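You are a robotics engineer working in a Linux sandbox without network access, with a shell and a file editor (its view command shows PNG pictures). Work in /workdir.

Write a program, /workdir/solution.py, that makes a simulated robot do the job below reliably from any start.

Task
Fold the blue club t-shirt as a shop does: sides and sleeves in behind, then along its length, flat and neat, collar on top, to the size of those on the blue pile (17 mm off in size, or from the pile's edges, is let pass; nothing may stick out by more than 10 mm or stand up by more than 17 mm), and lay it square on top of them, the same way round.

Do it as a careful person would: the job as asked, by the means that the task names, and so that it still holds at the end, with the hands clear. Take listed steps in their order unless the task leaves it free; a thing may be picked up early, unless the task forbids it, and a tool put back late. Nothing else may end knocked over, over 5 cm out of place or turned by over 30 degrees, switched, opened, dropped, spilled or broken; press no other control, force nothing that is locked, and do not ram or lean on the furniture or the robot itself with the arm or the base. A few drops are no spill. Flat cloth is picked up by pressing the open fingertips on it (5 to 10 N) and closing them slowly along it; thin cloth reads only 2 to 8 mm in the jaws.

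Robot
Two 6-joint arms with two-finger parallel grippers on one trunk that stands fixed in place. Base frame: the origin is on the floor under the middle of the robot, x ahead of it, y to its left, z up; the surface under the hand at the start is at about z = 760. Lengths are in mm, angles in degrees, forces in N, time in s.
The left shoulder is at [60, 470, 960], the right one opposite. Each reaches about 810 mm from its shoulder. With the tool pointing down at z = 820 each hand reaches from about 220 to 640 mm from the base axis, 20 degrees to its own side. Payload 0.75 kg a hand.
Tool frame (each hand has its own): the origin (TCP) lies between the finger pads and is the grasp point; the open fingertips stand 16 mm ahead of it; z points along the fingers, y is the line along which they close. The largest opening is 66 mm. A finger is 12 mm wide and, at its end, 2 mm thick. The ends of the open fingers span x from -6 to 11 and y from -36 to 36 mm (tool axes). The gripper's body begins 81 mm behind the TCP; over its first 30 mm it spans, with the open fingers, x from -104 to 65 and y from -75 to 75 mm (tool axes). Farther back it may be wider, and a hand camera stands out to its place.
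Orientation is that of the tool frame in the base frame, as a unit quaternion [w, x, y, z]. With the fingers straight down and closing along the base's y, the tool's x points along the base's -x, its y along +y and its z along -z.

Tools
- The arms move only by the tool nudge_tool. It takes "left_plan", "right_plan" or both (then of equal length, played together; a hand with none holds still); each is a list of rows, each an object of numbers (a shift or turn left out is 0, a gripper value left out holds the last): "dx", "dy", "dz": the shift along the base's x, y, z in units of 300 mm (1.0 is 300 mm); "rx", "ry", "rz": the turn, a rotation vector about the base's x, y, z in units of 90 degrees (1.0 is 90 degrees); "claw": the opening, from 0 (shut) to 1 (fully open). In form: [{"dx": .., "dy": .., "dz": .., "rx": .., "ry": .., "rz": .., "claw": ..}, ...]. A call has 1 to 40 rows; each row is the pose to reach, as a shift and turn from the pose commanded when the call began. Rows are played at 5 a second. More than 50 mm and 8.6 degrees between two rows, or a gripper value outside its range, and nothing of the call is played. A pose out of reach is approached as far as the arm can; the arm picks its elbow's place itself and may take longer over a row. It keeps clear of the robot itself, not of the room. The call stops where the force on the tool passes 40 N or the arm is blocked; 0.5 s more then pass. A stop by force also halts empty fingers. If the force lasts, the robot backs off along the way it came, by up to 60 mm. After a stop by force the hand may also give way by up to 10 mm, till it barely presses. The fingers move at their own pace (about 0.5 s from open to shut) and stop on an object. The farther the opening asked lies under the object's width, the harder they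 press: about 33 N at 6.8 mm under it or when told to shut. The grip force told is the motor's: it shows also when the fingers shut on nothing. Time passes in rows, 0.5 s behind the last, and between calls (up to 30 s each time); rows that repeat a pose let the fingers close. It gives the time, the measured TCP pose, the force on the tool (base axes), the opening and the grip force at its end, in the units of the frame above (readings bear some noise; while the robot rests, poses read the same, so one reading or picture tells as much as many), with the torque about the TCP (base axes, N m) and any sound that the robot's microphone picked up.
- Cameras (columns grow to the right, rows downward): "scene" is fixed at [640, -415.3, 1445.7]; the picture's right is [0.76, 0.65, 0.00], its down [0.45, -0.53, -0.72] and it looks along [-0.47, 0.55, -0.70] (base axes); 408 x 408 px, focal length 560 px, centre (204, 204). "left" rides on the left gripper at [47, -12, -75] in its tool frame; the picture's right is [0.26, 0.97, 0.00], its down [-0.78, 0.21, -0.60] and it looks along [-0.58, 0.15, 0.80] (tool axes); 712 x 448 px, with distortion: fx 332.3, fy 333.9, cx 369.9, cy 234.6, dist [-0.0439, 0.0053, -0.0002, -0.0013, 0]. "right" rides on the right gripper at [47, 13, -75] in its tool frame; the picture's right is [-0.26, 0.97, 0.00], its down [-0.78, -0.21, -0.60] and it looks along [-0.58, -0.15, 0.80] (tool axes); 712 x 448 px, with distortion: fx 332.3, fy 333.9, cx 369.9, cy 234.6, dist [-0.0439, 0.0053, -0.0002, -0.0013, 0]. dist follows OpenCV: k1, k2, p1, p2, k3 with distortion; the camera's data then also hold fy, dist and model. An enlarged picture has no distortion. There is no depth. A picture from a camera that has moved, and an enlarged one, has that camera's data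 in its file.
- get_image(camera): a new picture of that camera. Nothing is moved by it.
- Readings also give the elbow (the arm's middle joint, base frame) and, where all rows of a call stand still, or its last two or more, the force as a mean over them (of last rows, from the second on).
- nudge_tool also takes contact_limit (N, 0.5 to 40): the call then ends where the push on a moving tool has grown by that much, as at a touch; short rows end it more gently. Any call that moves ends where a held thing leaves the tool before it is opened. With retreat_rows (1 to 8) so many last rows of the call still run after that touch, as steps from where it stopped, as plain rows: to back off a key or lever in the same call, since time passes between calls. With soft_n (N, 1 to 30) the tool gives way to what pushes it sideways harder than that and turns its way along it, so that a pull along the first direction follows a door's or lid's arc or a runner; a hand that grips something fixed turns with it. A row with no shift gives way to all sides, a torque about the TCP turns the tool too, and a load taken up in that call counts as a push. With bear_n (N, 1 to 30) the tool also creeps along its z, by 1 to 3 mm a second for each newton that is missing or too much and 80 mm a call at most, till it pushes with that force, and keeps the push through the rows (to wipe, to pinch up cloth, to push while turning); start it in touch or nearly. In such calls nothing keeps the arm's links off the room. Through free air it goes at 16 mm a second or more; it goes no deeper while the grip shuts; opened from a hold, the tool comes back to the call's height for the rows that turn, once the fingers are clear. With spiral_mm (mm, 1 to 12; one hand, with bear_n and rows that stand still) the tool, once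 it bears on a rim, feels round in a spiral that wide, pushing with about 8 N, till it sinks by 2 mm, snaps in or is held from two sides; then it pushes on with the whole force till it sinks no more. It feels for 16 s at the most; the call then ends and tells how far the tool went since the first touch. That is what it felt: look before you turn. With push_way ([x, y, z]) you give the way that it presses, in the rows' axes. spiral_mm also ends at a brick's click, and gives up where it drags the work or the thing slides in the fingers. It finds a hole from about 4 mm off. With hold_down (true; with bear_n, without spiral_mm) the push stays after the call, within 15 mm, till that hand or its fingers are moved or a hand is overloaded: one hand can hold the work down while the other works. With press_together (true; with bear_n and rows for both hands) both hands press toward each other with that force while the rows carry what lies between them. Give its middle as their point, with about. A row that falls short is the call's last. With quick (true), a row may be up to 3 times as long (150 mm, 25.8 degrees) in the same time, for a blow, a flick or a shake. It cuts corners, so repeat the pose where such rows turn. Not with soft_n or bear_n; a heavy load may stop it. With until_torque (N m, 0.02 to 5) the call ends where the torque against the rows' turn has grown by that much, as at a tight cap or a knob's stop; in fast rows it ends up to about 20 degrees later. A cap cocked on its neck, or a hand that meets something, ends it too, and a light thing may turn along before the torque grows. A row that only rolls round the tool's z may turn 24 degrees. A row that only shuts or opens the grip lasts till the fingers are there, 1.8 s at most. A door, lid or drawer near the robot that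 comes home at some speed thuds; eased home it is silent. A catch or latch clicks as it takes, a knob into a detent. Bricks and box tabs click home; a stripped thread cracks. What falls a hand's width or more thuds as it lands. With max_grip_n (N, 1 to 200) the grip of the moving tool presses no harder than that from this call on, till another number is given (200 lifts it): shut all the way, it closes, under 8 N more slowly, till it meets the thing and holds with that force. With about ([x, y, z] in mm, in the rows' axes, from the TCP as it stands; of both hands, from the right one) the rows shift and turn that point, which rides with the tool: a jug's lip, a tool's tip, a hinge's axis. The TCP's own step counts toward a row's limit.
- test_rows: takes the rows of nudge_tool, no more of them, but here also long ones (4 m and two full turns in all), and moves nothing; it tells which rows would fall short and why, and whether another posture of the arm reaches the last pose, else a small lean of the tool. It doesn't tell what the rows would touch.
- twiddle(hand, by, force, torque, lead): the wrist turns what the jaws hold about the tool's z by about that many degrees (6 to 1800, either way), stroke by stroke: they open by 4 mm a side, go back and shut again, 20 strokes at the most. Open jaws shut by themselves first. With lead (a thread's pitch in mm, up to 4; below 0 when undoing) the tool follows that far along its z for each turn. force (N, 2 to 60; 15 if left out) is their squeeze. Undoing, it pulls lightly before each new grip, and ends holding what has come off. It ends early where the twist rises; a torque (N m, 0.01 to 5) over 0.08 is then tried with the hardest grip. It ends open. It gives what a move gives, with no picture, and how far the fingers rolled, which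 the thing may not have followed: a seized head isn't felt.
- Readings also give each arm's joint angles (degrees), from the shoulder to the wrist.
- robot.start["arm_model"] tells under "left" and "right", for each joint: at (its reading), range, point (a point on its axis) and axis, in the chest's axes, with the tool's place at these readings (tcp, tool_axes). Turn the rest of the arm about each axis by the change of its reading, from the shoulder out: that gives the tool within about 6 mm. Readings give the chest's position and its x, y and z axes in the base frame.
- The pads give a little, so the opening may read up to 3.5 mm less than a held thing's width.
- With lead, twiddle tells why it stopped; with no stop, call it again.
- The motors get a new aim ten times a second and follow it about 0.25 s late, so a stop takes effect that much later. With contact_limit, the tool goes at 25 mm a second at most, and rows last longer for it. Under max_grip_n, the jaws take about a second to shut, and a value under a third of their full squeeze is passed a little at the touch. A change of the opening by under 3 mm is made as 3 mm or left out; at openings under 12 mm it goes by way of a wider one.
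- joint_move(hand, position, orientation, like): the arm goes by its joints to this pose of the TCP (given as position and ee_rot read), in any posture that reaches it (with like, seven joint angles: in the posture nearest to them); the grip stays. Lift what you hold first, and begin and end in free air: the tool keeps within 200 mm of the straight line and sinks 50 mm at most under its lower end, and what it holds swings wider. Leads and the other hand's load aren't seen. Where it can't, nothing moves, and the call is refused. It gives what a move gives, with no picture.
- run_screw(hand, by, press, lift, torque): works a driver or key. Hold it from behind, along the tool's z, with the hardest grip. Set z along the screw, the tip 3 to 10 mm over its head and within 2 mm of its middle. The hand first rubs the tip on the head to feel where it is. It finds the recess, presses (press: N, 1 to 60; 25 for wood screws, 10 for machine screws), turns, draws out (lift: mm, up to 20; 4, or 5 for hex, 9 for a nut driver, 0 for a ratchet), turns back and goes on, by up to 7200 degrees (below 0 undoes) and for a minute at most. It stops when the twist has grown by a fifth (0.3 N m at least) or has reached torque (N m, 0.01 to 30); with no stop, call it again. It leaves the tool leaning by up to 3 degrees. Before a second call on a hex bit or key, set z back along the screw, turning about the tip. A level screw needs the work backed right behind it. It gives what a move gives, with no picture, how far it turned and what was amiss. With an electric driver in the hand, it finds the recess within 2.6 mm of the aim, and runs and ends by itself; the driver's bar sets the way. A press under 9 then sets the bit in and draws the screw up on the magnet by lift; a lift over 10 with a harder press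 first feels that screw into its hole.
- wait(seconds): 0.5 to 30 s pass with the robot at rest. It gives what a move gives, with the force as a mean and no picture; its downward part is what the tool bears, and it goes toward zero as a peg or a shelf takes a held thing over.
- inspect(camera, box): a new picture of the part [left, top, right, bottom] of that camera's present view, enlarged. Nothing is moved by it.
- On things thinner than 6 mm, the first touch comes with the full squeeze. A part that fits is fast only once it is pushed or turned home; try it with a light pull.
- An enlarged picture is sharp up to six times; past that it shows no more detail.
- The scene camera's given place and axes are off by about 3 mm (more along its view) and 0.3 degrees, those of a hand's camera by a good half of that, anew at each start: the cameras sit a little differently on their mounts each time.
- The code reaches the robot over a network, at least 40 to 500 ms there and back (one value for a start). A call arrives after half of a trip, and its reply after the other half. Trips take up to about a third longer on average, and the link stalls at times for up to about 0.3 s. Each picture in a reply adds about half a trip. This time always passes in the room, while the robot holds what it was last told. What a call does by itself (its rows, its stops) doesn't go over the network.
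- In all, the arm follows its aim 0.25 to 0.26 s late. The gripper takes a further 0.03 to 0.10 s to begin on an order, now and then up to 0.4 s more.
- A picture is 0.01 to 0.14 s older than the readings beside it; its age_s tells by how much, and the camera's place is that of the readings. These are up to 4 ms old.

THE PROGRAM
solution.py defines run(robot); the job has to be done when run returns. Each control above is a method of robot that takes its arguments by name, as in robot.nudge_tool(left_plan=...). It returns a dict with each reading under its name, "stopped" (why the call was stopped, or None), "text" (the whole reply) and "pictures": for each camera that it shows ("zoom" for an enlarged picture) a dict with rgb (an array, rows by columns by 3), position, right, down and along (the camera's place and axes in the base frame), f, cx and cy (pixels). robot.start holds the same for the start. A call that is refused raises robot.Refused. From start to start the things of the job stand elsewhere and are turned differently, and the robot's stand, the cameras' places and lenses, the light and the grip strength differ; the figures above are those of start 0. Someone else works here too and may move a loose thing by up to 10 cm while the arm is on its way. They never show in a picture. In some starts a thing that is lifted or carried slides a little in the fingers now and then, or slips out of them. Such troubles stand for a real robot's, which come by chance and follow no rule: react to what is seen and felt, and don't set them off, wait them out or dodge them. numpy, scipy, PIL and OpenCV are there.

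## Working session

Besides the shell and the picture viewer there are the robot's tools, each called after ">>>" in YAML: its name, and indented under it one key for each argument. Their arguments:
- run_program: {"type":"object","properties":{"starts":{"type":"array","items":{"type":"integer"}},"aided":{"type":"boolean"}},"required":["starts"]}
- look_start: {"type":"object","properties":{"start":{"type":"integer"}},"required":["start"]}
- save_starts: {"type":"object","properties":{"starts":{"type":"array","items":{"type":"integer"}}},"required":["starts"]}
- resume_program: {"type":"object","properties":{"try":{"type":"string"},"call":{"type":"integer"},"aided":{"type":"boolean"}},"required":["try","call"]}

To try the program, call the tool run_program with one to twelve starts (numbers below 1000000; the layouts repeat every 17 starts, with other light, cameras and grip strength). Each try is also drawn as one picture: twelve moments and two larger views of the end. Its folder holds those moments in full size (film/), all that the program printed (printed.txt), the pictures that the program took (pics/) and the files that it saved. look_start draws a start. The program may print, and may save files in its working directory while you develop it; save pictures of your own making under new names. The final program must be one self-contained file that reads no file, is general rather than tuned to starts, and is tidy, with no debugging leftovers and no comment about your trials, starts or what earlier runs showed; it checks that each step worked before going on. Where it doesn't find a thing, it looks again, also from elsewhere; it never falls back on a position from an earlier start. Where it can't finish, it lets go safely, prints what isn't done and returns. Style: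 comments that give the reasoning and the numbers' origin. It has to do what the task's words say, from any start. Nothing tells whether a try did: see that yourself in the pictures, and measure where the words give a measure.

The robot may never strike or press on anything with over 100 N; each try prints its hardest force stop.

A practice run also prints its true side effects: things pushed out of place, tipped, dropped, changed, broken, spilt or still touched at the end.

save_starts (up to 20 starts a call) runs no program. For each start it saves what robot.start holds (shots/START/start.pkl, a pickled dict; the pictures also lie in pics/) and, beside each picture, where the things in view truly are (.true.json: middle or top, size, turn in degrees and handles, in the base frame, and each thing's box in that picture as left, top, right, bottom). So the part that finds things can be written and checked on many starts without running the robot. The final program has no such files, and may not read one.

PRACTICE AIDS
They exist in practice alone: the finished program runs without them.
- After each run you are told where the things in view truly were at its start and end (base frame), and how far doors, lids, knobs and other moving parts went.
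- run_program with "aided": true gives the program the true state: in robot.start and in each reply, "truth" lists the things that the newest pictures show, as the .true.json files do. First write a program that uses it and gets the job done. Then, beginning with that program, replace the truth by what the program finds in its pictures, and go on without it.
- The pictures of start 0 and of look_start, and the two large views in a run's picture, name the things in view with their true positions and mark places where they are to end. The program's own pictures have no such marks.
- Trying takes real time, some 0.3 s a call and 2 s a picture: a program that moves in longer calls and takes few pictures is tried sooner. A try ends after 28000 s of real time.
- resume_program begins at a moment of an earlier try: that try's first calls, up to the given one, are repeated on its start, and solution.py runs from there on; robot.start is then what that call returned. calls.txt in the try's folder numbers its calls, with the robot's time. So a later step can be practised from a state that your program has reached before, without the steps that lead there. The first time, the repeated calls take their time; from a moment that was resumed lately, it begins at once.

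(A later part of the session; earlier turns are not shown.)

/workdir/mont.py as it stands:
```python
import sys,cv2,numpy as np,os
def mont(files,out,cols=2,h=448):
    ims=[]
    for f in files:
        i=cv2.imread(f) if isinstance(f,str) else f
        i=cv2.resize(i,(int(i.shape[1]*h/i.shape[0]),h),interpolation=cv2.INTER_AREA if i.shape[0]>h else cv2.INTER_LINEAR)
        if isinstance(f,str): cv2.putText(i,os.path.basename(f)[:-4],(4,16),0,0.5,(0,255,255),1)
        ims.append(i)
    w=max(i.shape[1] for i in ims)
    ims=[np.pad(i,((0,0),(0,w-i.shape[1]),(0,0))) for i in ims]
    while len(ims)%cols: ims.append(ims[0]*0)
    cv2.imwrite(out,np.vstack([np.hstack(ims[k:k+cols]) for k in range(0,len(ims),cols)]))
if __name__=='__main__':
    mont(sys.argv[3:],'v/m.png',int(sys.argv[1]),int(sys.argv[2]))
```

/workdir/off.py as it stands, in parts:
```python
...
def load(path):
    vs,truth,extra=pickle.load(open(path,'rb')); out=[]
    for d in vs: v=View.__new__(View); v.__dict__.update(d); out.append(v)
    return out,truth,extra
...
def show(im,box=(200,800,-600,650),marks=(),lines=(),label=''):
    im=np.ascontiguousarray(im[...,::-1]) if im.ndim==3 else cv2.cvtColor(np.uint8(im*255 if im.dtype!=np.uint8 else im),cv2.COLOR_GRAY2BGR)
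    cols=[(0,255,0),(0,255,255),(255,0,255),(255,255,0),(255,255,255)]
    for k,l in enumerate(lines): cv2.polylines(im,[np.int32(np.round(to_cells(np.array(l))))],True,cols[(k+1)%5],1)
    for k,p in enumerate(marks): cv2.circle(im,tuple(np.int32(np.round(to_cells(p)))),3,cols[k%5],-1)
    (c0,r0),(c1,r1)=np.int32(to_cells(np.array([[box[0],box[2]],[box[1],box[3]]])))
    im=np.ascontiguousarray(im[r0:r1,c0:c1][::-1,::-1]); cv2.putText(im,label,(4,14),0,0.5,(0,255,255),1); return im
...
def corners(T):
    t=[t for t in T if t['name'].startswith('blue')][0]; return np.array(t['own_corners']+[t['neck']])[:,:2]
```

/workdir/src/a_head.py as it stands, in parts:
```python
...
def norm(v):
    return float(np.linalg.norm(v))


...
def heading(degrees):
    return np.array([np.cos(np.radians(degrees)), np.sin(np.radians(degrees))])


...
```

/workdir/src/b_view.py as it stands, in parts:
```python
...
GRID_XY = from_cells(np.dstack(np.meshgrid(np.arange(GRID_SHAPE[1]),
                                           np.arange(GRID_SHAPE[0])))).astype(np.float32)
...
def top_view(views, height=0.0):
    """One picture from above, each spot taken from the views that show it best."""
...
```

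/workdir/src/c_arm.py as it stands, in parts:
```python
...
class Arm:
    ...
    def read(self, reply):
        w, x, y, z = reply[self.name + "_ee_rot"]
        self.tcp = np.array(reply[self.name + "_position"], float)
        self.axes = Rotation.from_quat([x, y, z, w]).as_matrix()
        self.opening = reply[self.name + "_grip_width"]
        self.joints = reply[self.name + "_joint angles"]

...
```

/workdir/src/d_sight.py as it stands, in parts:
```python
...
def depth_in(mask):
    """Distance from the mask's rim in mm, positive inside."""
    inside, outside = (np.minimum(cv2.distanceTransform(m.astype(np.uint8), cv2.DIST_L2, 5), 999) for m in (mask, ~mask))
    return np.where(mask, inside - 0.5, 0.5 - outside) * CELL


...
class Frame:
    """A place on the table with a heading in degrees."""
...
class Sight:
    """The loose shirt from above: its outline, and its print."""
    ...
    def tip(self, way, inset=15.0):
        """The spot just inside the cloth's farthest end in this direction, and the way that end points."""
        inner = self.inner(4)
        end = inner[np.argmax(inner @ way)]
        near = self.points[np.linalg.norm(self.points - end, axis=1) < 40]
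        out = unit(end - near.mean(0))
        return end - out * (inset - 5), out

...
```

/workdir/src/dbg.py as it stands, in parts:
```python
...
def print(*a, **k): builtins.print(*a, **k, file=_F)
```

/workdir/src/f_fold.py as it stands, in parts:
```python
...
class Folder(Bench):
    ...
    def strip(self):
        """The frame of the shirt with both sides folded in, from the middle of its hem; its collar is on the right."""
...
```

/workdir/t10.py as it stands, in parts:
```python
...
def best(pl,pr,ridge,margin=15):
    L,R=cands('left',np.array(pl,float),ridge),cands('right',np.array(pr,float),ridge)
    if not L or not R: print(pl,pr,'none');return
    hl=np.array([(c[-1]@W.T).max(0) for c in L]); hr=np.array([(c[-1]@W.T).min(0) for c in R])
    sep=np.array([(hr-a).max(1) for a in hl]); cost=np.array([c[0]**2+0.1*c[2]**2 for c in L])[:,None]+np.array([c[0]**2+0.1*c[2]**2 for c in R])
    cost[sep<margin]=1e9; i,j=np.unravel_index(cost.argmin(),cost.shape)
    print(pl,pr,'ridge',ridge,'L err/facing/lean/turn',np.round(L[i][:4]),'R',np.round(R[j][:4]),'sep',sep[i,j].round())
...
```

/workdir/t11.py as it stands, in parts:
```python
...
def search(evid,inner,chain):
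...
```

View /workdir/v/l.png

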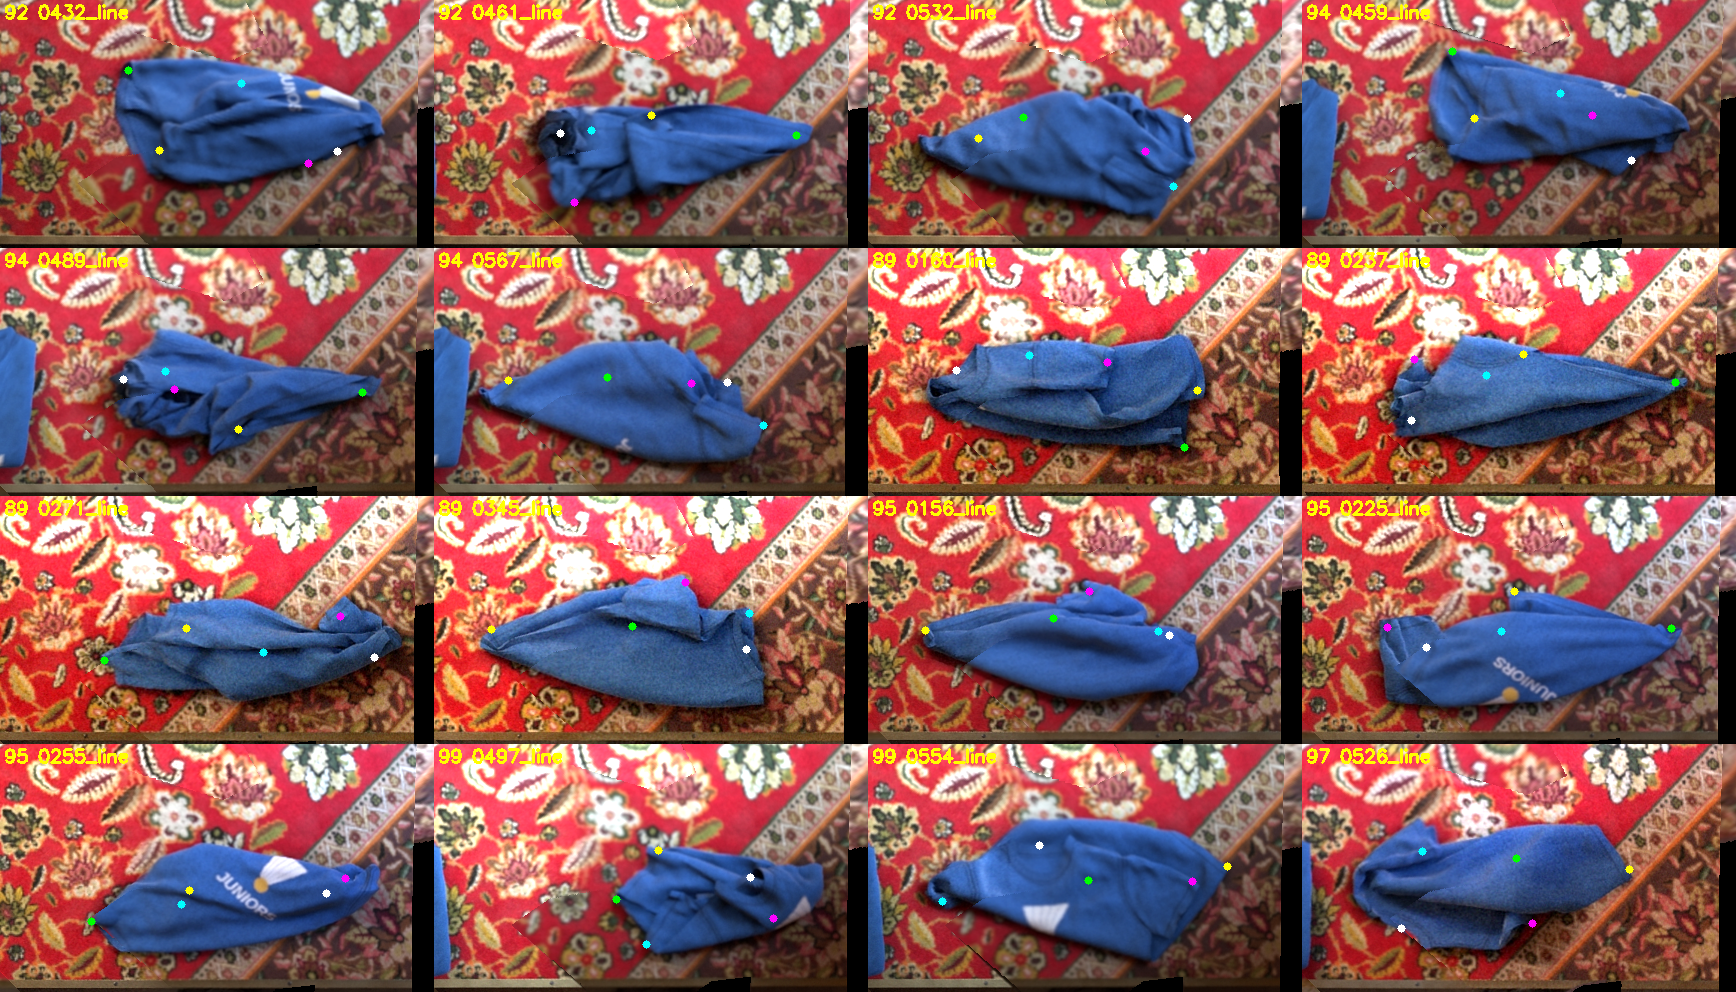

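View /workdir/v/m.png

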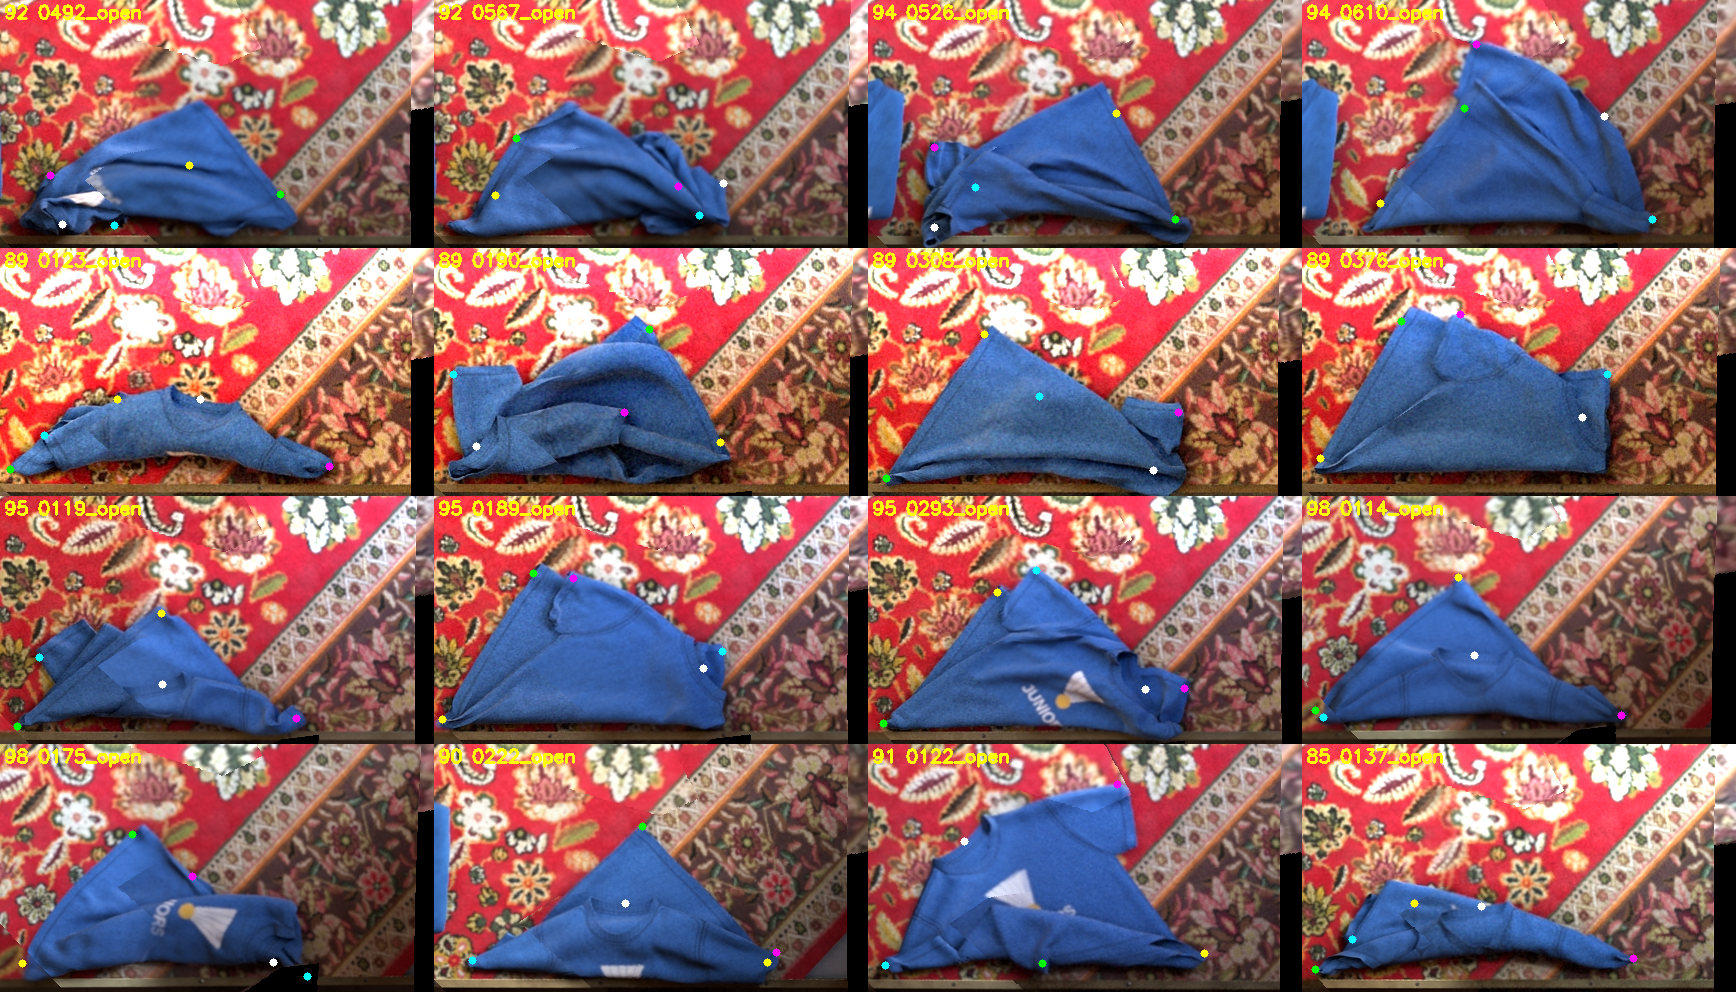

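```bash
cd /workdir; cat > t64.py <<'E'
import re,glob,sys
import numpy as np
A=[]
num=lambda s:np.array([float(x) for x in re.findall(r'-?\d+\.?\d*',s)])
for d in sorted(glob.glob('runs/05[678]_start*')):
    L=[l for l in open(d+'/log.txt') if not l.startswith('   #')]
    for i,l in enumerate(L):
        if l.startswith('DBG spots') and L[i+1].startswith('DBG pinch'):
            p=L[i+1]; pk=L[i-1]; s=num(l[9:]); 
            E=[num(x) for x in re.findall(r'array\(\[(.*?)\]',p)]; r=re.findall(r'\]\), ([0-9.]+), (-?\d+), (\d+)',p)
            f=num(pk[pk.index('fold'):pk.index('collar')]); f=f-f.mean()
            h=num(L[i+2][14:])[:2] if 'flip hold' in L[i+2] else np.array([s[0]-E[0][1],s[2]-E[1][1]])
            e=[j for j in range(i,len(L)) if L[j].startswith('EXAM') and 'reach' in L[j]]
            x=L[e[0]] if e and 'flip hold' in L[i+2] else None
            g=lambda a,b,s:re.sub(r'\s+',' ',s[s.index(a)+len(a):s.index(b)]).strip()
            print(d[5:8],d[-2:],'edge',f[[0,-1]].round(),'spot',s[[0,2]],'bite',(h-f[[0,-1]]).round(),'z',E[0][2],E[1][2],'w',r[0][0],r[1][0],'lean',r[0][2],r[1][2],(g('reach','tags',x).replace('.','')+' ask '+g('askew','far',x)) if x else '')
E
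python3 t64.py
```

```text
056 52 edge [-3.  4.] spot [ 8. 21.] bite [16. 13.] z 7.5 5.3 w 5.3 4.4 lean 24 0 [148 100 100 110] ask 13.1
056 53 edge [2. 1.] spot [ 7. 20.] bite [ 8. 15.] z 5.7 6.7 w 6.1 5.7 lean 28 8 [110 104 112 94] ask 1.5
056 55 edge [-1. -5.] spot [ 7. 14.] bite [14. 21.] z 10.6 8.7 w 6.1 7.2 lean 32 8 [116 98 106 98] ask 1.5
056 57 edge [-7.  8.] spot [-0. 23.] bite [9. 8.] z 6.2 7.3 w 2.2 6.3 lean 32 8 [130 116 108 106] ask 1.1
056 58 edge [ 3. -3.] spot [ 2. 18.] bite [ 7. 20.] z 8.1 7.8 w 5.4 7.2 lean 32 8 [112 88 102 112] ask 1.3
056 60 edge [-5.  6.] spot [ 2. 23.] bite [11. 17.] z 7.5 6.0 w 5.2 6.2 lean 28 0 [112 102 112 92] ask 4.2
056 63 edge [ 1. -1.] spot [ 7. 16.] bite [ 9. 18.] z 7.0 7.7 w 3.9 6.4 lean 32 8 [104 94 116 104] ask -5.5
057 68 edge [-8. -6.] spot [13.  9.] bite [24. 16.] z 7.0 5.0 w 7.0 5.5 lean 36 8 [ 98 90 124 90] ask 4.4
057 69 edge [-3. -4.] spot [ 5. 13.] bite [12. 19.] z 9.3 9.3 w 4.9 5.9 lean 40 16 [116 98 114 100] ask -2.2
057 72 edge [-5.  3.] spot [ 2. 22.] bite [13. 16.] z 10.2 7.9 w 4.7 6.6 lean 32 8 [124 108 108 84] ask 4.1
057 73 edge [-14.   1.] spot [-3. 19.] bite [12. 17.] z 3.0 2.8 w 2.5 7.8 lean 24 8 [112 86 118 112] ask -0.6
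057 75 edge [  0. -11.] spot [ 4. 17.] bite [13. 30.] z 12.9 4.5 w 5.2 7.3 lean 40 12 [ 98 88 134 108] ask -14.3
057 77 edge [0. 0.] spot [ 6. 21.] bite [12. 19.] z 8.5 7.2 w 6.2 5.7 lean 28 0 [110 96 114 96] ask -1.1
057 78 edge [3. 1.] spot [ 9. 18.] bite [10. 15.] z 8.3 9.6 w 5.1 8.6 lean 32 8 [110 104 112 102] ask 8.9
057 81 edge [-2.  5.] spot [ 2. 23.] bite [ 9. 12.] z 8.1 8.0 w 4.1 7.2 lean 36 8 [ 96 84 138 120] ask -7.0
057 84 edge [-9. 12.] spot [-1. 27.] bite [14.  8.] z 9.6 9.2 w 8.6 6.2 lean 28 4 [122 88 110 114] ask 11.7
058 85 edge [-5.  8.] spot [ 2. 25.] bite [10. 15.] z 5.4 6.0 w 1.9 7.8 lean 28 4 
058 85 edge [2. 3.] spot [ 7. 20.] bite [ 9. 17.] z 6.5 3.3 w 2.5 6.8 lean 32 4 
058 85 edge [-0.  6.] spot [ 6. 22.] bite [12. 17.] z 6.6 3.2 w 2.8 6.8 lean 32 4 
058 87 edge [-1. 10.] spot [ 7. 29.] bite [12. 20.] z 7.2 9.3 w 3.6 7.3 lean 16 4 [122 98 108 100] ask -3.8
058 90 edge [-17.  15.] spot [-13.  28.] bite [ 3. 13.] z 2.6 6.9 w 0.0 6.0 lean 20 4 
058 90 edge [-8.  5.] spot [-2. 23.] bite [ 8. 19.] z 3.8 5.6 w 2.4 6.2 lean 20 0 
058 90 edge [-10.   7.] spot [-2. 23.] bite [11. 17.] z 3.5 5.7 w 0.0 6.0 lean 20 4 
058 90 edge [-2.  5.] spot [ 3. 24.] bite [ 8. 20.] z 2.8 6.6 w 0.0 6.0 lean 20 4 
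058 90 edge [-3.  4.] spot [ 4. 23.] bite [ 7. 20.] z 4.8 5.7 w 1.7 7.2 lean 24 0 
058 90 edge [0. 6.] spot [ 8. 25.] bite [11. 18.] z 4.6 5.8 w 1.7 6.2 lean 24 0 
058 91 edge [-3.  5.] spot [10. 22.] bite [18. 17.] z 8.9 7.8 w 4.6 7.6 lean 36 12 [118 98 112 88] ask -1.4
058 92 edge [-7. -6.] spot [-4. 14.] bite [ 7. 22.] z 8.3 7.4 w 5.2 7.2 lean 20 4 [100 112 124 106] ask 1.6
058 94 edge [ 5. -4.] spot [14. 13.] bite [13. 16.] z 6.9 5.5 w 8.4 6.4 lean 20 0 [106 90 118 96] ask 4.5
058 98 edge [-7.  1.] spot [ 3. 17.] bite [16. 15.] z 10.8 9.1 w 4.7 6.2 lean 48 20 [114 86 110 106] ask -3.8
058 99 edge [-5. -2.] spot [-0. 22.] bite [ 8. 19.] z 7.0 9.0 w 4.6 4.6 lean 20 0 [136 102 114 108] ask 16.9
```

```bash
cd /workdir; cat > t65.py <<'E'
exec(open('off.py').read())
import builtins
print=lambda *a,**k:None
out=[]
for d in sorted(glob.glob('runs/05[0678]_start*')):
    ev=sorted(f for f in glob.glob(d+'/0*.views') if re.search('_(line|open|turn).views',f))
    for i,f in enumerate(ev):
        if '_open' in f and (i+1==len(ev) or '_line' in ev[i+1]):
            V,T,e=load(f)
            if not T: continue
            pile=e.get('pile'); pile=Frame(*pile) if isinstance(pile,tuple) else pile
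            s=Sight(V,pile); out.append((f,s.cloth,s.seen,s.blue,corners(T),e['edge'],top_view(V,6)[0],i+1==len(ev)))
pickle.dump(out,open('v/opens.pkl','wb')); builtins.print(len(out))
E
grep -n "def snapshot" -A12 xlib.py; time python3 t65.py
cat > t66.py <<'E'
exec(open('off.py').read())
O=pickle.load(open('v/opens.pkl','rb')); ims=[]
for k,(f,cloth,seen,blue,C,edge,im,last) in enumerate(O):
    g=170/np.percentile(im[...,2][cloth],90); im=np.uint8(np.clip(im*g,0,255)); im[~cloth]//=3
    ims.append(show(im,(edge-25,edge+385,-560,130),marks=C,label='%d %s %s%s'%(k,f[6:8],f.split('start')[1][:8],' end'*last)))
ims=[cv2.resize(i,None,fx=0.72,fy=0.72,interpolation=cv2.INTER_AREA) for i in ims]
mont(ims[:42],'v/m.png',6,ims[0].shape[0]); mont(ims[42:],'v/l.png',6,ims[0].shape[0])
E
python3 t66.py
```

```text
4:def snapshot(b,name,marks=(),lines=(),state=True):
5-    """top picture + views + resumable state"""
6-    s=b.sight; t=shirt_truth(); name='%04d_%s'%(_LOG['clock'],name)
7-    tm=(t['own_corners']+[t['neck']]) if t else []
8-    if t: print(name,'truth',np.array(tm).tolist(),'top',t['top_z'],'open',t['lies_open'])
9-    im,_=top_view(s.views,6); im=np.ascontiguousarray(im[...,::-1])
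10-    for c in cv2.findContours(s.cloth.astype(np.uint8),cv2.RETR_EXTERNAL,cv2.CHAIN_APPROX_SIMPLE)[0]: cv2.polylines(im,[c],True,(0,255,255),1)
11-    for l in lines: cv2.polylines(im,[np.int32(np.round(to_cells(np.array(l))))],True,(255,0,255),1)
12-    for k,p in enumerate(tm): cv2.circle(im,tuple(np.int32(np.round(to_cells(np.array(p))))),3,[(0,255,0),(0,255,255),(255,0,255),(255,255,0),(255,255,255)][k%5],-1)
13-    for p in marks: cv2.drawMarker(im,tuple(np.int32(np.round(to_cells(np.array(p))))),(0,0,255),cv2.MARKER_CROSS,9,2)
14-    r0=int((b.edge-70-150)/CELL); im=np.ascontiguousarray(im[r0:r0+400,110:760][::-1,::-1])
15-    cv2.putText(im,f"{start_no()} {name} e={b.edge:.0f} t={_LOG['clock']:.0f}",(4,392),0,0.6,(0,255,255),1)
16-    cv2.imwrite(name+'.png',im)
71
real	0m58.775s
user	0m48.003s
sys	0m8.446s
```

View /workdir/v/m.png

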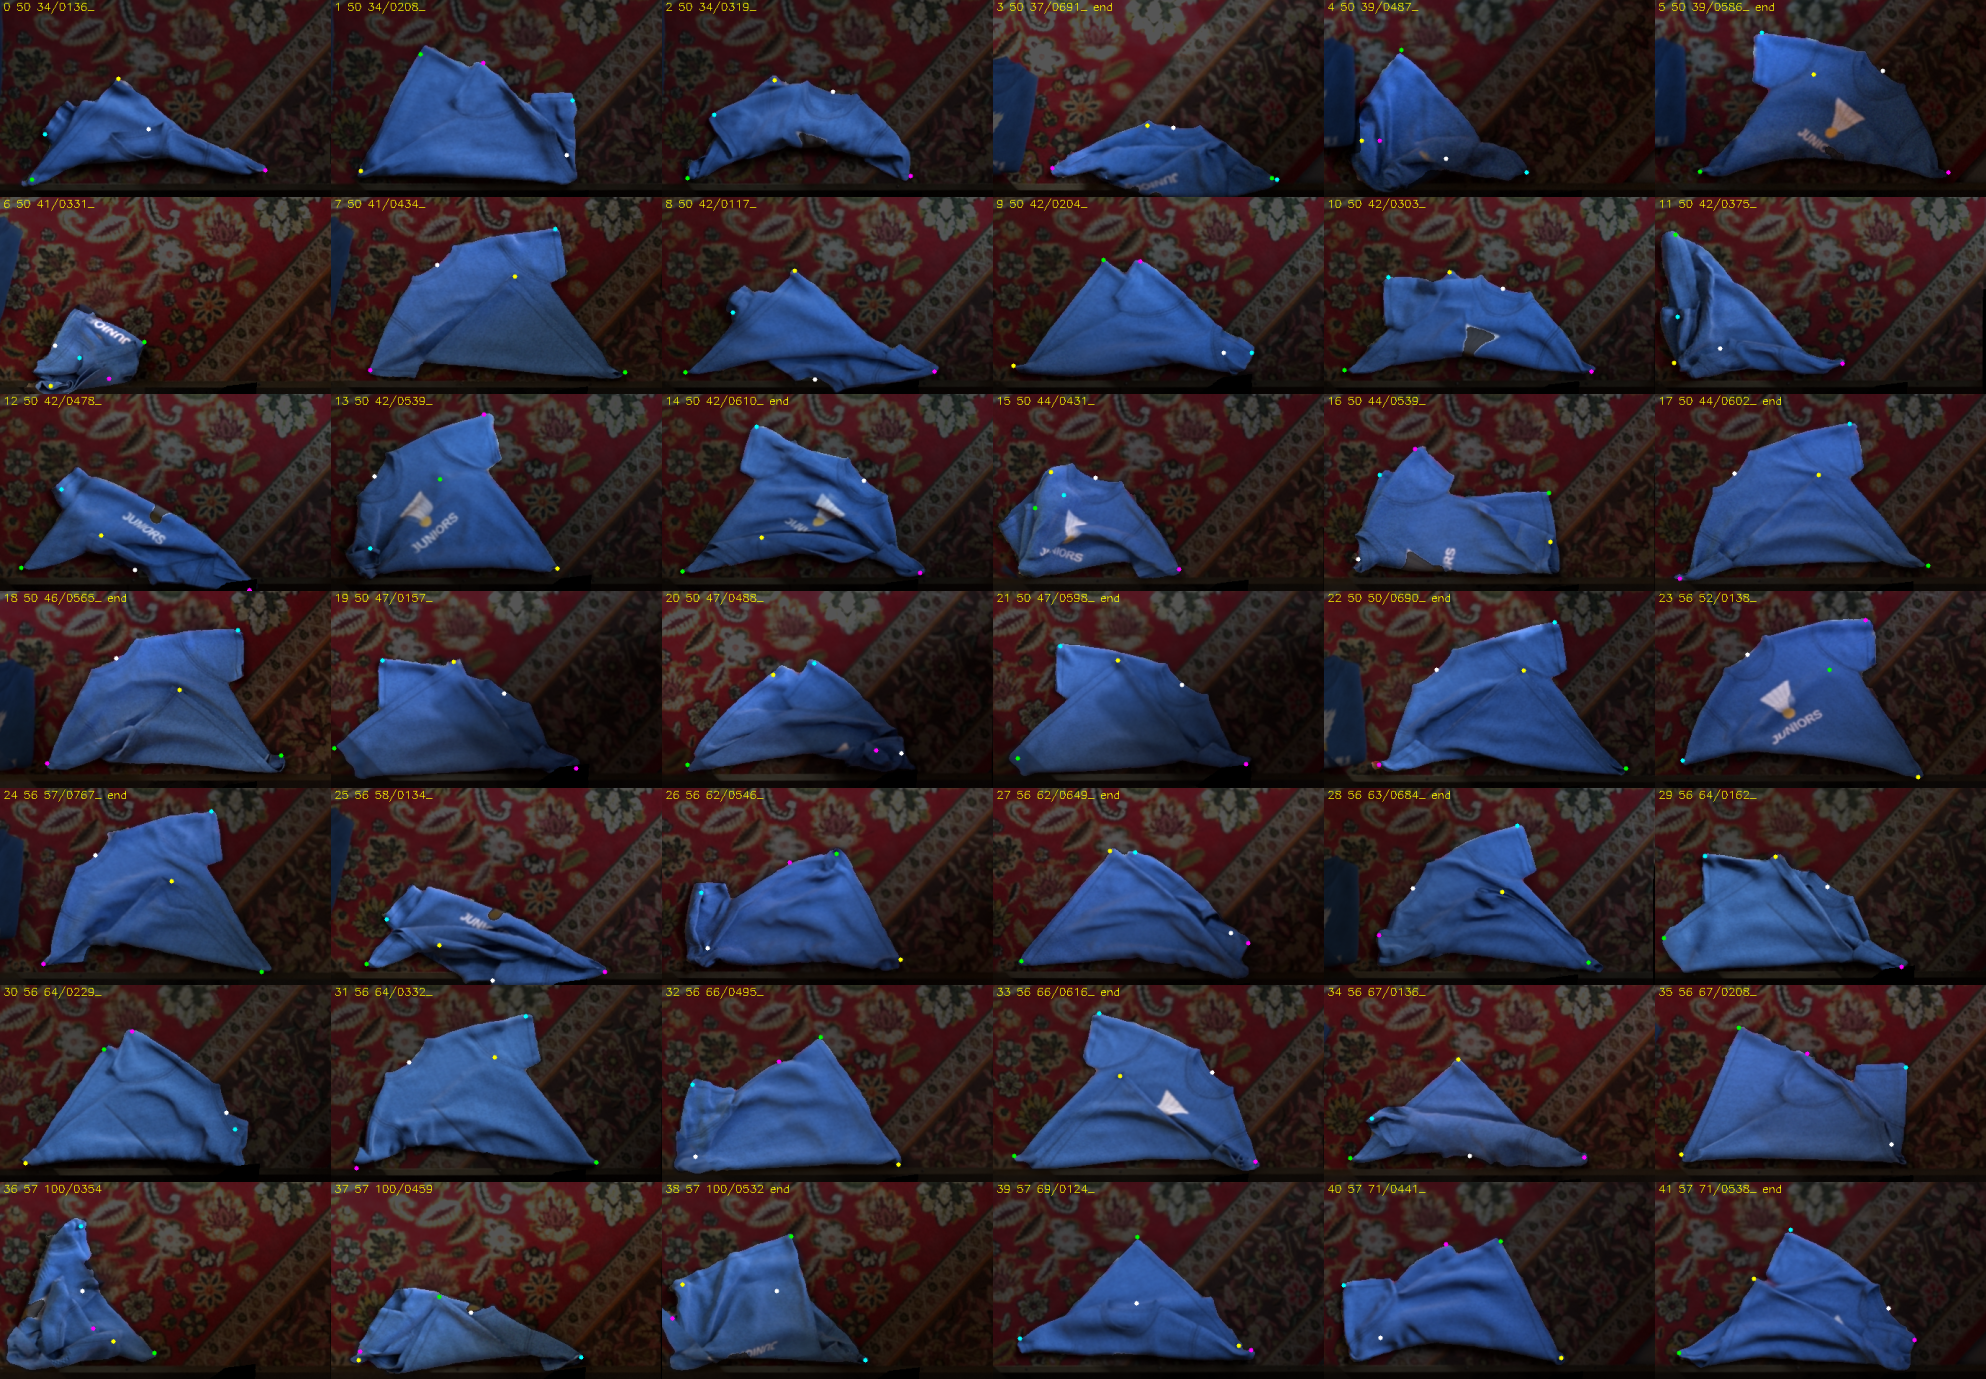

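View /workdir/v/l.png

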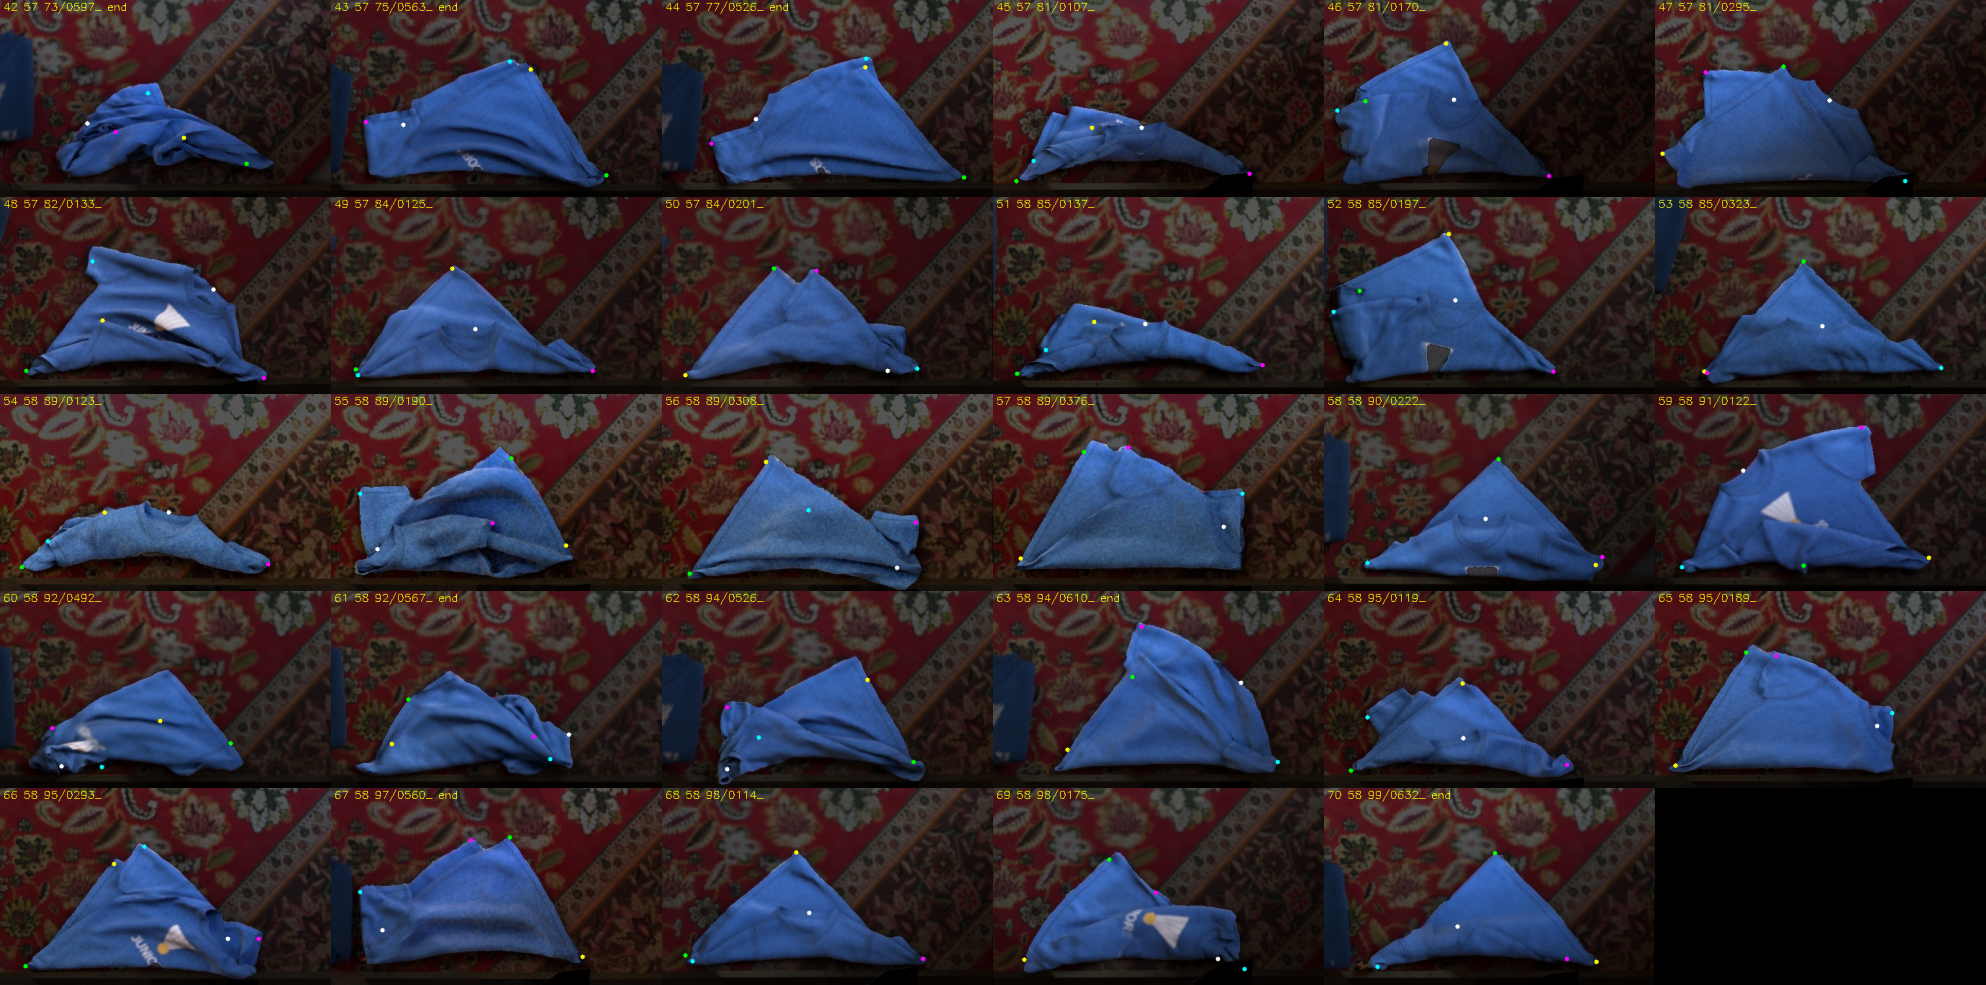

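```bash
cd /workdir; cat > t67.py <<'E'
exec(open('off.py').read())
O=pickle.load(open('v/opens.pkl','rb'))
M={7,13,17,18,22,23,24,28,31,59,5,14,33,21,41,63}
S=[]
for k,(f,cloth,seen,blue,C,edge,im,last) in enumerate(O):
    s=Sight.__new__(Sight); s.cloth=cloth; s.points=GRID_XY[cloth].astype(float); s.depth=depth_in(cloth); S.append(s)
for ang in (45,50,55,60):
    R=[]
    for k,s in enumerate(S):
        if k in M: continue
        C=O[k][4]; best=[]
        for side in (1,-1):
            way=heading(ang*side); spot,out=s.tip(way)
            corner=np.array([np.percentile(s.points[:,0],2),side*(side*s.points[:,1]).max()])
            best.append(((spot-corner)@way,spot))
        sc,spot=max(best,key=lambda b:b[0]); d=np.linalg.norm(C-spot,axis=1)
        R.append((round(sc),k,'S' if d[2:4].min()<32 and d[:2].min()>d[2:4].min() else 's' if d[2:4].min()<85 and d[:2].min()>d[2:4].min() else 'H' if d[:2].min()<45 else '?'))
    print(ang,' '.join('%d:%s%d'%(a,c,b) for a,b,c in sorted(R)[::-1]))
E
python3 t67.py
```

```text
45 183:H11 120:S35 113:s36 106:s52 102:H4 100:S1 97:S55 95:S57 89:S29 89:S26 86:S32 86:S19 84:H38 84:S12 83:S67 83:H46 83:S40 83:S16 81:S47 76:S62 75:S48 72:S56 70:S43 68:S65 67:s25 65:H15 62:S10 57:H6 55:S64 55:?30 52:S8 50:?69 44:S44 39:S66 34:s61 34:?37 33:S2 31:s0 30:s50 29:S27 26:?45 26:S34 26:S3 24:?60 23:S9 19:?42 18:?49 17:?53 13:s20 11:H58 9:?39 7:H70 7:?51 6:?68 -1:S54
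50 164:H11 108:S35 94:s52 91:s36 89:S1 85:S57 85:S55 80:?4 77:S26 74:S67 73:S40 72:S32 71:H38 69:H46 69:S29 69:H16 68:S12 65:S62 65:S19 63:S56 62:S47 62:S43 60:S65 52:S25 51:S48 51:?15 50:H6 46:S10 45:S64 43:?69 41:?30 39:S44 35:S8 34:S66 28:s61 25:S27 23:s50 23:S3 22:S2 20:S9 18:?37 18:S34 18:s0 15:?45 12:?42 9:S60 8:H58 6:?49 6:S39 6:s20 4:?53 -2:s68 -2:S54 -5:?51 -7:H70
55 145:H11 94:S35 81:s52 77:S1 73:S57 73:S55 68:s36 65:S26 64:S67 62:S40 60:H38 59:S46 59:?4 58:S32 56:H16 54:S62 54:S56 53:S43 51:S65 51:S12 48:S29 45:S19 44:?15 43:S47 43:H6 40:S25 35:?69 34:S64 33:S44 31:S30 29:S66 29:S10 26:S48 22:s61 20:S27 18:S3 17:S8 16:S9 15:s50 11:S2 10:S34 8:?42 6:?37 6:S0 5:H58 4:?45 4:S39 2:S60 -1:S53 -1:s20 -3:S49 -4:S54 -5:s68 -7:H70 -7:S51
60 124:H11 80:S35 68:s52 64:S1 62:S57 60:S55 53:S67 52:S26 51:S40 49:S46 48:H38 45:S43 45:s36 44:S56 44:S32 44:H16 44:?4 43:S62 42:S65 36:?15 35:H6 33:S12 28:?69 28:S29 27:S44 27:S25 25:S30 24:S19 23:S66 23:S64 23:S47 16:s61 16:S27 14:S3 12:S10 12:S9 7:s50 7:s2 4:?42 2:H58 2:S8 1:S48 1:S39 1:S34 -1:S37 -3:S53 -3:S0 -4:H60 -4:S49 -5:S54 -7:s20 -8:H70 -8:s68 -8:?45 -9:S51
```

```bash
cd /workdir; cat > t68.py <<'E'
import re,glob,sys
import numpy as np
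for d in sorted(glob.glob('runs/%s_start*'%sys.argv[1])):
    s=''
    for l in open(d+'/log.txt'):
        if l.startswith(('DBG landed','DBG pushed')): s+=' L' if 'landed' in l else ' p'
        if '_off truth' in l: s+=' off'
        if re.match(r'(DBG|home|\d+_exam) pile [\[N]',l):
            t=re.findall(r'array\(\[ *([-\d.]+), +([-\d.]+)\]\), (?:np.float64\()?([-\d.]+)',l)
            if len(t)==2:
                t=np.array(t,float); a=np.radians(t[0,2]); v=t[1,:2]-t[0,:2]
                x=' (%d,%d,%d)'%(v@[np.cos(a),np.sin(a)],v@[-np.sin(a),np.cos(a)],t[1,2]-t[0,2])
                if not s.endswith(x): s+=x
    print(d[5:],s)
E
python3 t68.py 058;  python3 t68.py 057; python3 t68.py 056
```

```text
058_start101  (6,7,-3) p (10,-3,-3) p (19,2,-2) p (18,-6,-2) p (-3,6,2)
058_start85  (5,42,15) p (22,50,12) p (29,48,8)
058_start87  (8,2,-3) p (11,5,-3) p (11,0,-2) L (11,0,-2) p (10,4,-1) p (0,-4,-1)
058_start89 
058_start90  (12,5,-3) p (10,5,-3) p (8,2,-3) p (9,-2,-2) p (5,-5,-1) p (6,-7,-2) p (5,2,0)
058_start91  (9,0,-3) p (10,-2,-2) L (10,-2,-2) p (11,0,-2)
058_start92  (8,1,-3) p (13,6,-3) L (13,6,-3) off (13,6,-3) p (5,-2,-1)
058_start94  (6,8,-2) p (9,-4,-2) L (9,-4,-2) off (9,-4,-2) p (5,2,-1)
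058_start95 
058_start97  (11,6,-2) p (11,6,-3) p (9,0,-3) p (7,8,-2) p (9,-3,-2)
058_start98  (8,1,-3) p (17,3,-3) p (4,6,0) p (5,3,1) p (4,2,0) p (4,2,0) L (4,2,0)
058_start99  (9,3,-2) p (10,-2,-2) p (27,6,-5) L (27,6,-5) off (27,6,-5) p (2,6,-1) p (8,-16,-3)
057_start100  (10,-1,-3)
057_start68  (10,2,-3) p (35,2,-3) L (36,2,-3) p (7,4,-1)
057_start69  (7,0,-3) p (10,5,-3) p (8,0,-3) L (8,0,-3) p (10,4,-2) p (1,-3,-1)
057_start71  (9,1,-2)
057_start72  (6,7,-3) p (10,-1,-2) L (10,-1,-2) p (6,4,-2)
057_start73  (12,5,-3) p (11,5,-2) p (9,0,-1) L (10,0,-1) off (10,0,-1) p (8,0,-1) p (3,4,1)
057_start75  (8,1,-3) p (12,3,-2) L (20,17,4) off (20,17,4) p (20,17,4) p (20,17,4) p (20,17,4) p (20,17,4) p (4,12,7)
057_start77  (6,8,-2) p (9,-4,-2) L (9,-4,-2) off (9,-5,-2) p (6,2,-1)
057_start78  (10,-1,-3) p (11,4,-2) p (11,2,-2) L (11,2,-2) p (11,-6,0) p (3,-5,1)
057_start81  (8,1,-3) p (16,3,-3) p (5,4,-2) p (5,0,-2) L (19,19,6) p (33,-1,-2) p (3,-1,-2)
057_start82  (9,3,-2)
057_start84  (6,7,-3) p (9,-3,-2) L (11,-1,-1) p (11,-2,-2)
056_start51  (10,2,-3) p (27,9,-7) p (8,17,-2)
056_start52  (7,0,-3) p (10,4,-2) p (10,0,-2) L (10,0,-2) (12,-8,-5) (13,2,-2) p (5,-2,-1) p (5,-4,-1)
056_start53  (8,2,-3) p (10,9,-3) p (7,0,-3) L (7,0,-3) p (7,0,-2) p (4,-1,-1)
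056_start55  (6,7,-3) p (9,-1,-1) L (9,-1,-1) p (5,3,-2)
056_start57  (9,0,-3) p (10,-3,-2) L (10,-3,-2) (10,-2,-1) off (10,-2,-1) p (7,1,0)
056_start58  (8,1,-3) p (12,5,-2) L (16,9,-1) (18,0,-8) (15,0,-8) p (2,-1,-5)
056_start60  (6,8,-2) p (10,-3,-1) L (10,-3,-1) p (6,2,-1)
056_start62  (12,10,-2)
056_start63  (11,6,-2) p (11,7,-3) p (10,0,-3) L (10,0,-3) off (10,0,-3) p (7,4,-1) p (6,-4,-2)
056_start64  (8,1,-3)
056_start66  (10,-1,-3)
056_start67  (6,7,-3)
```

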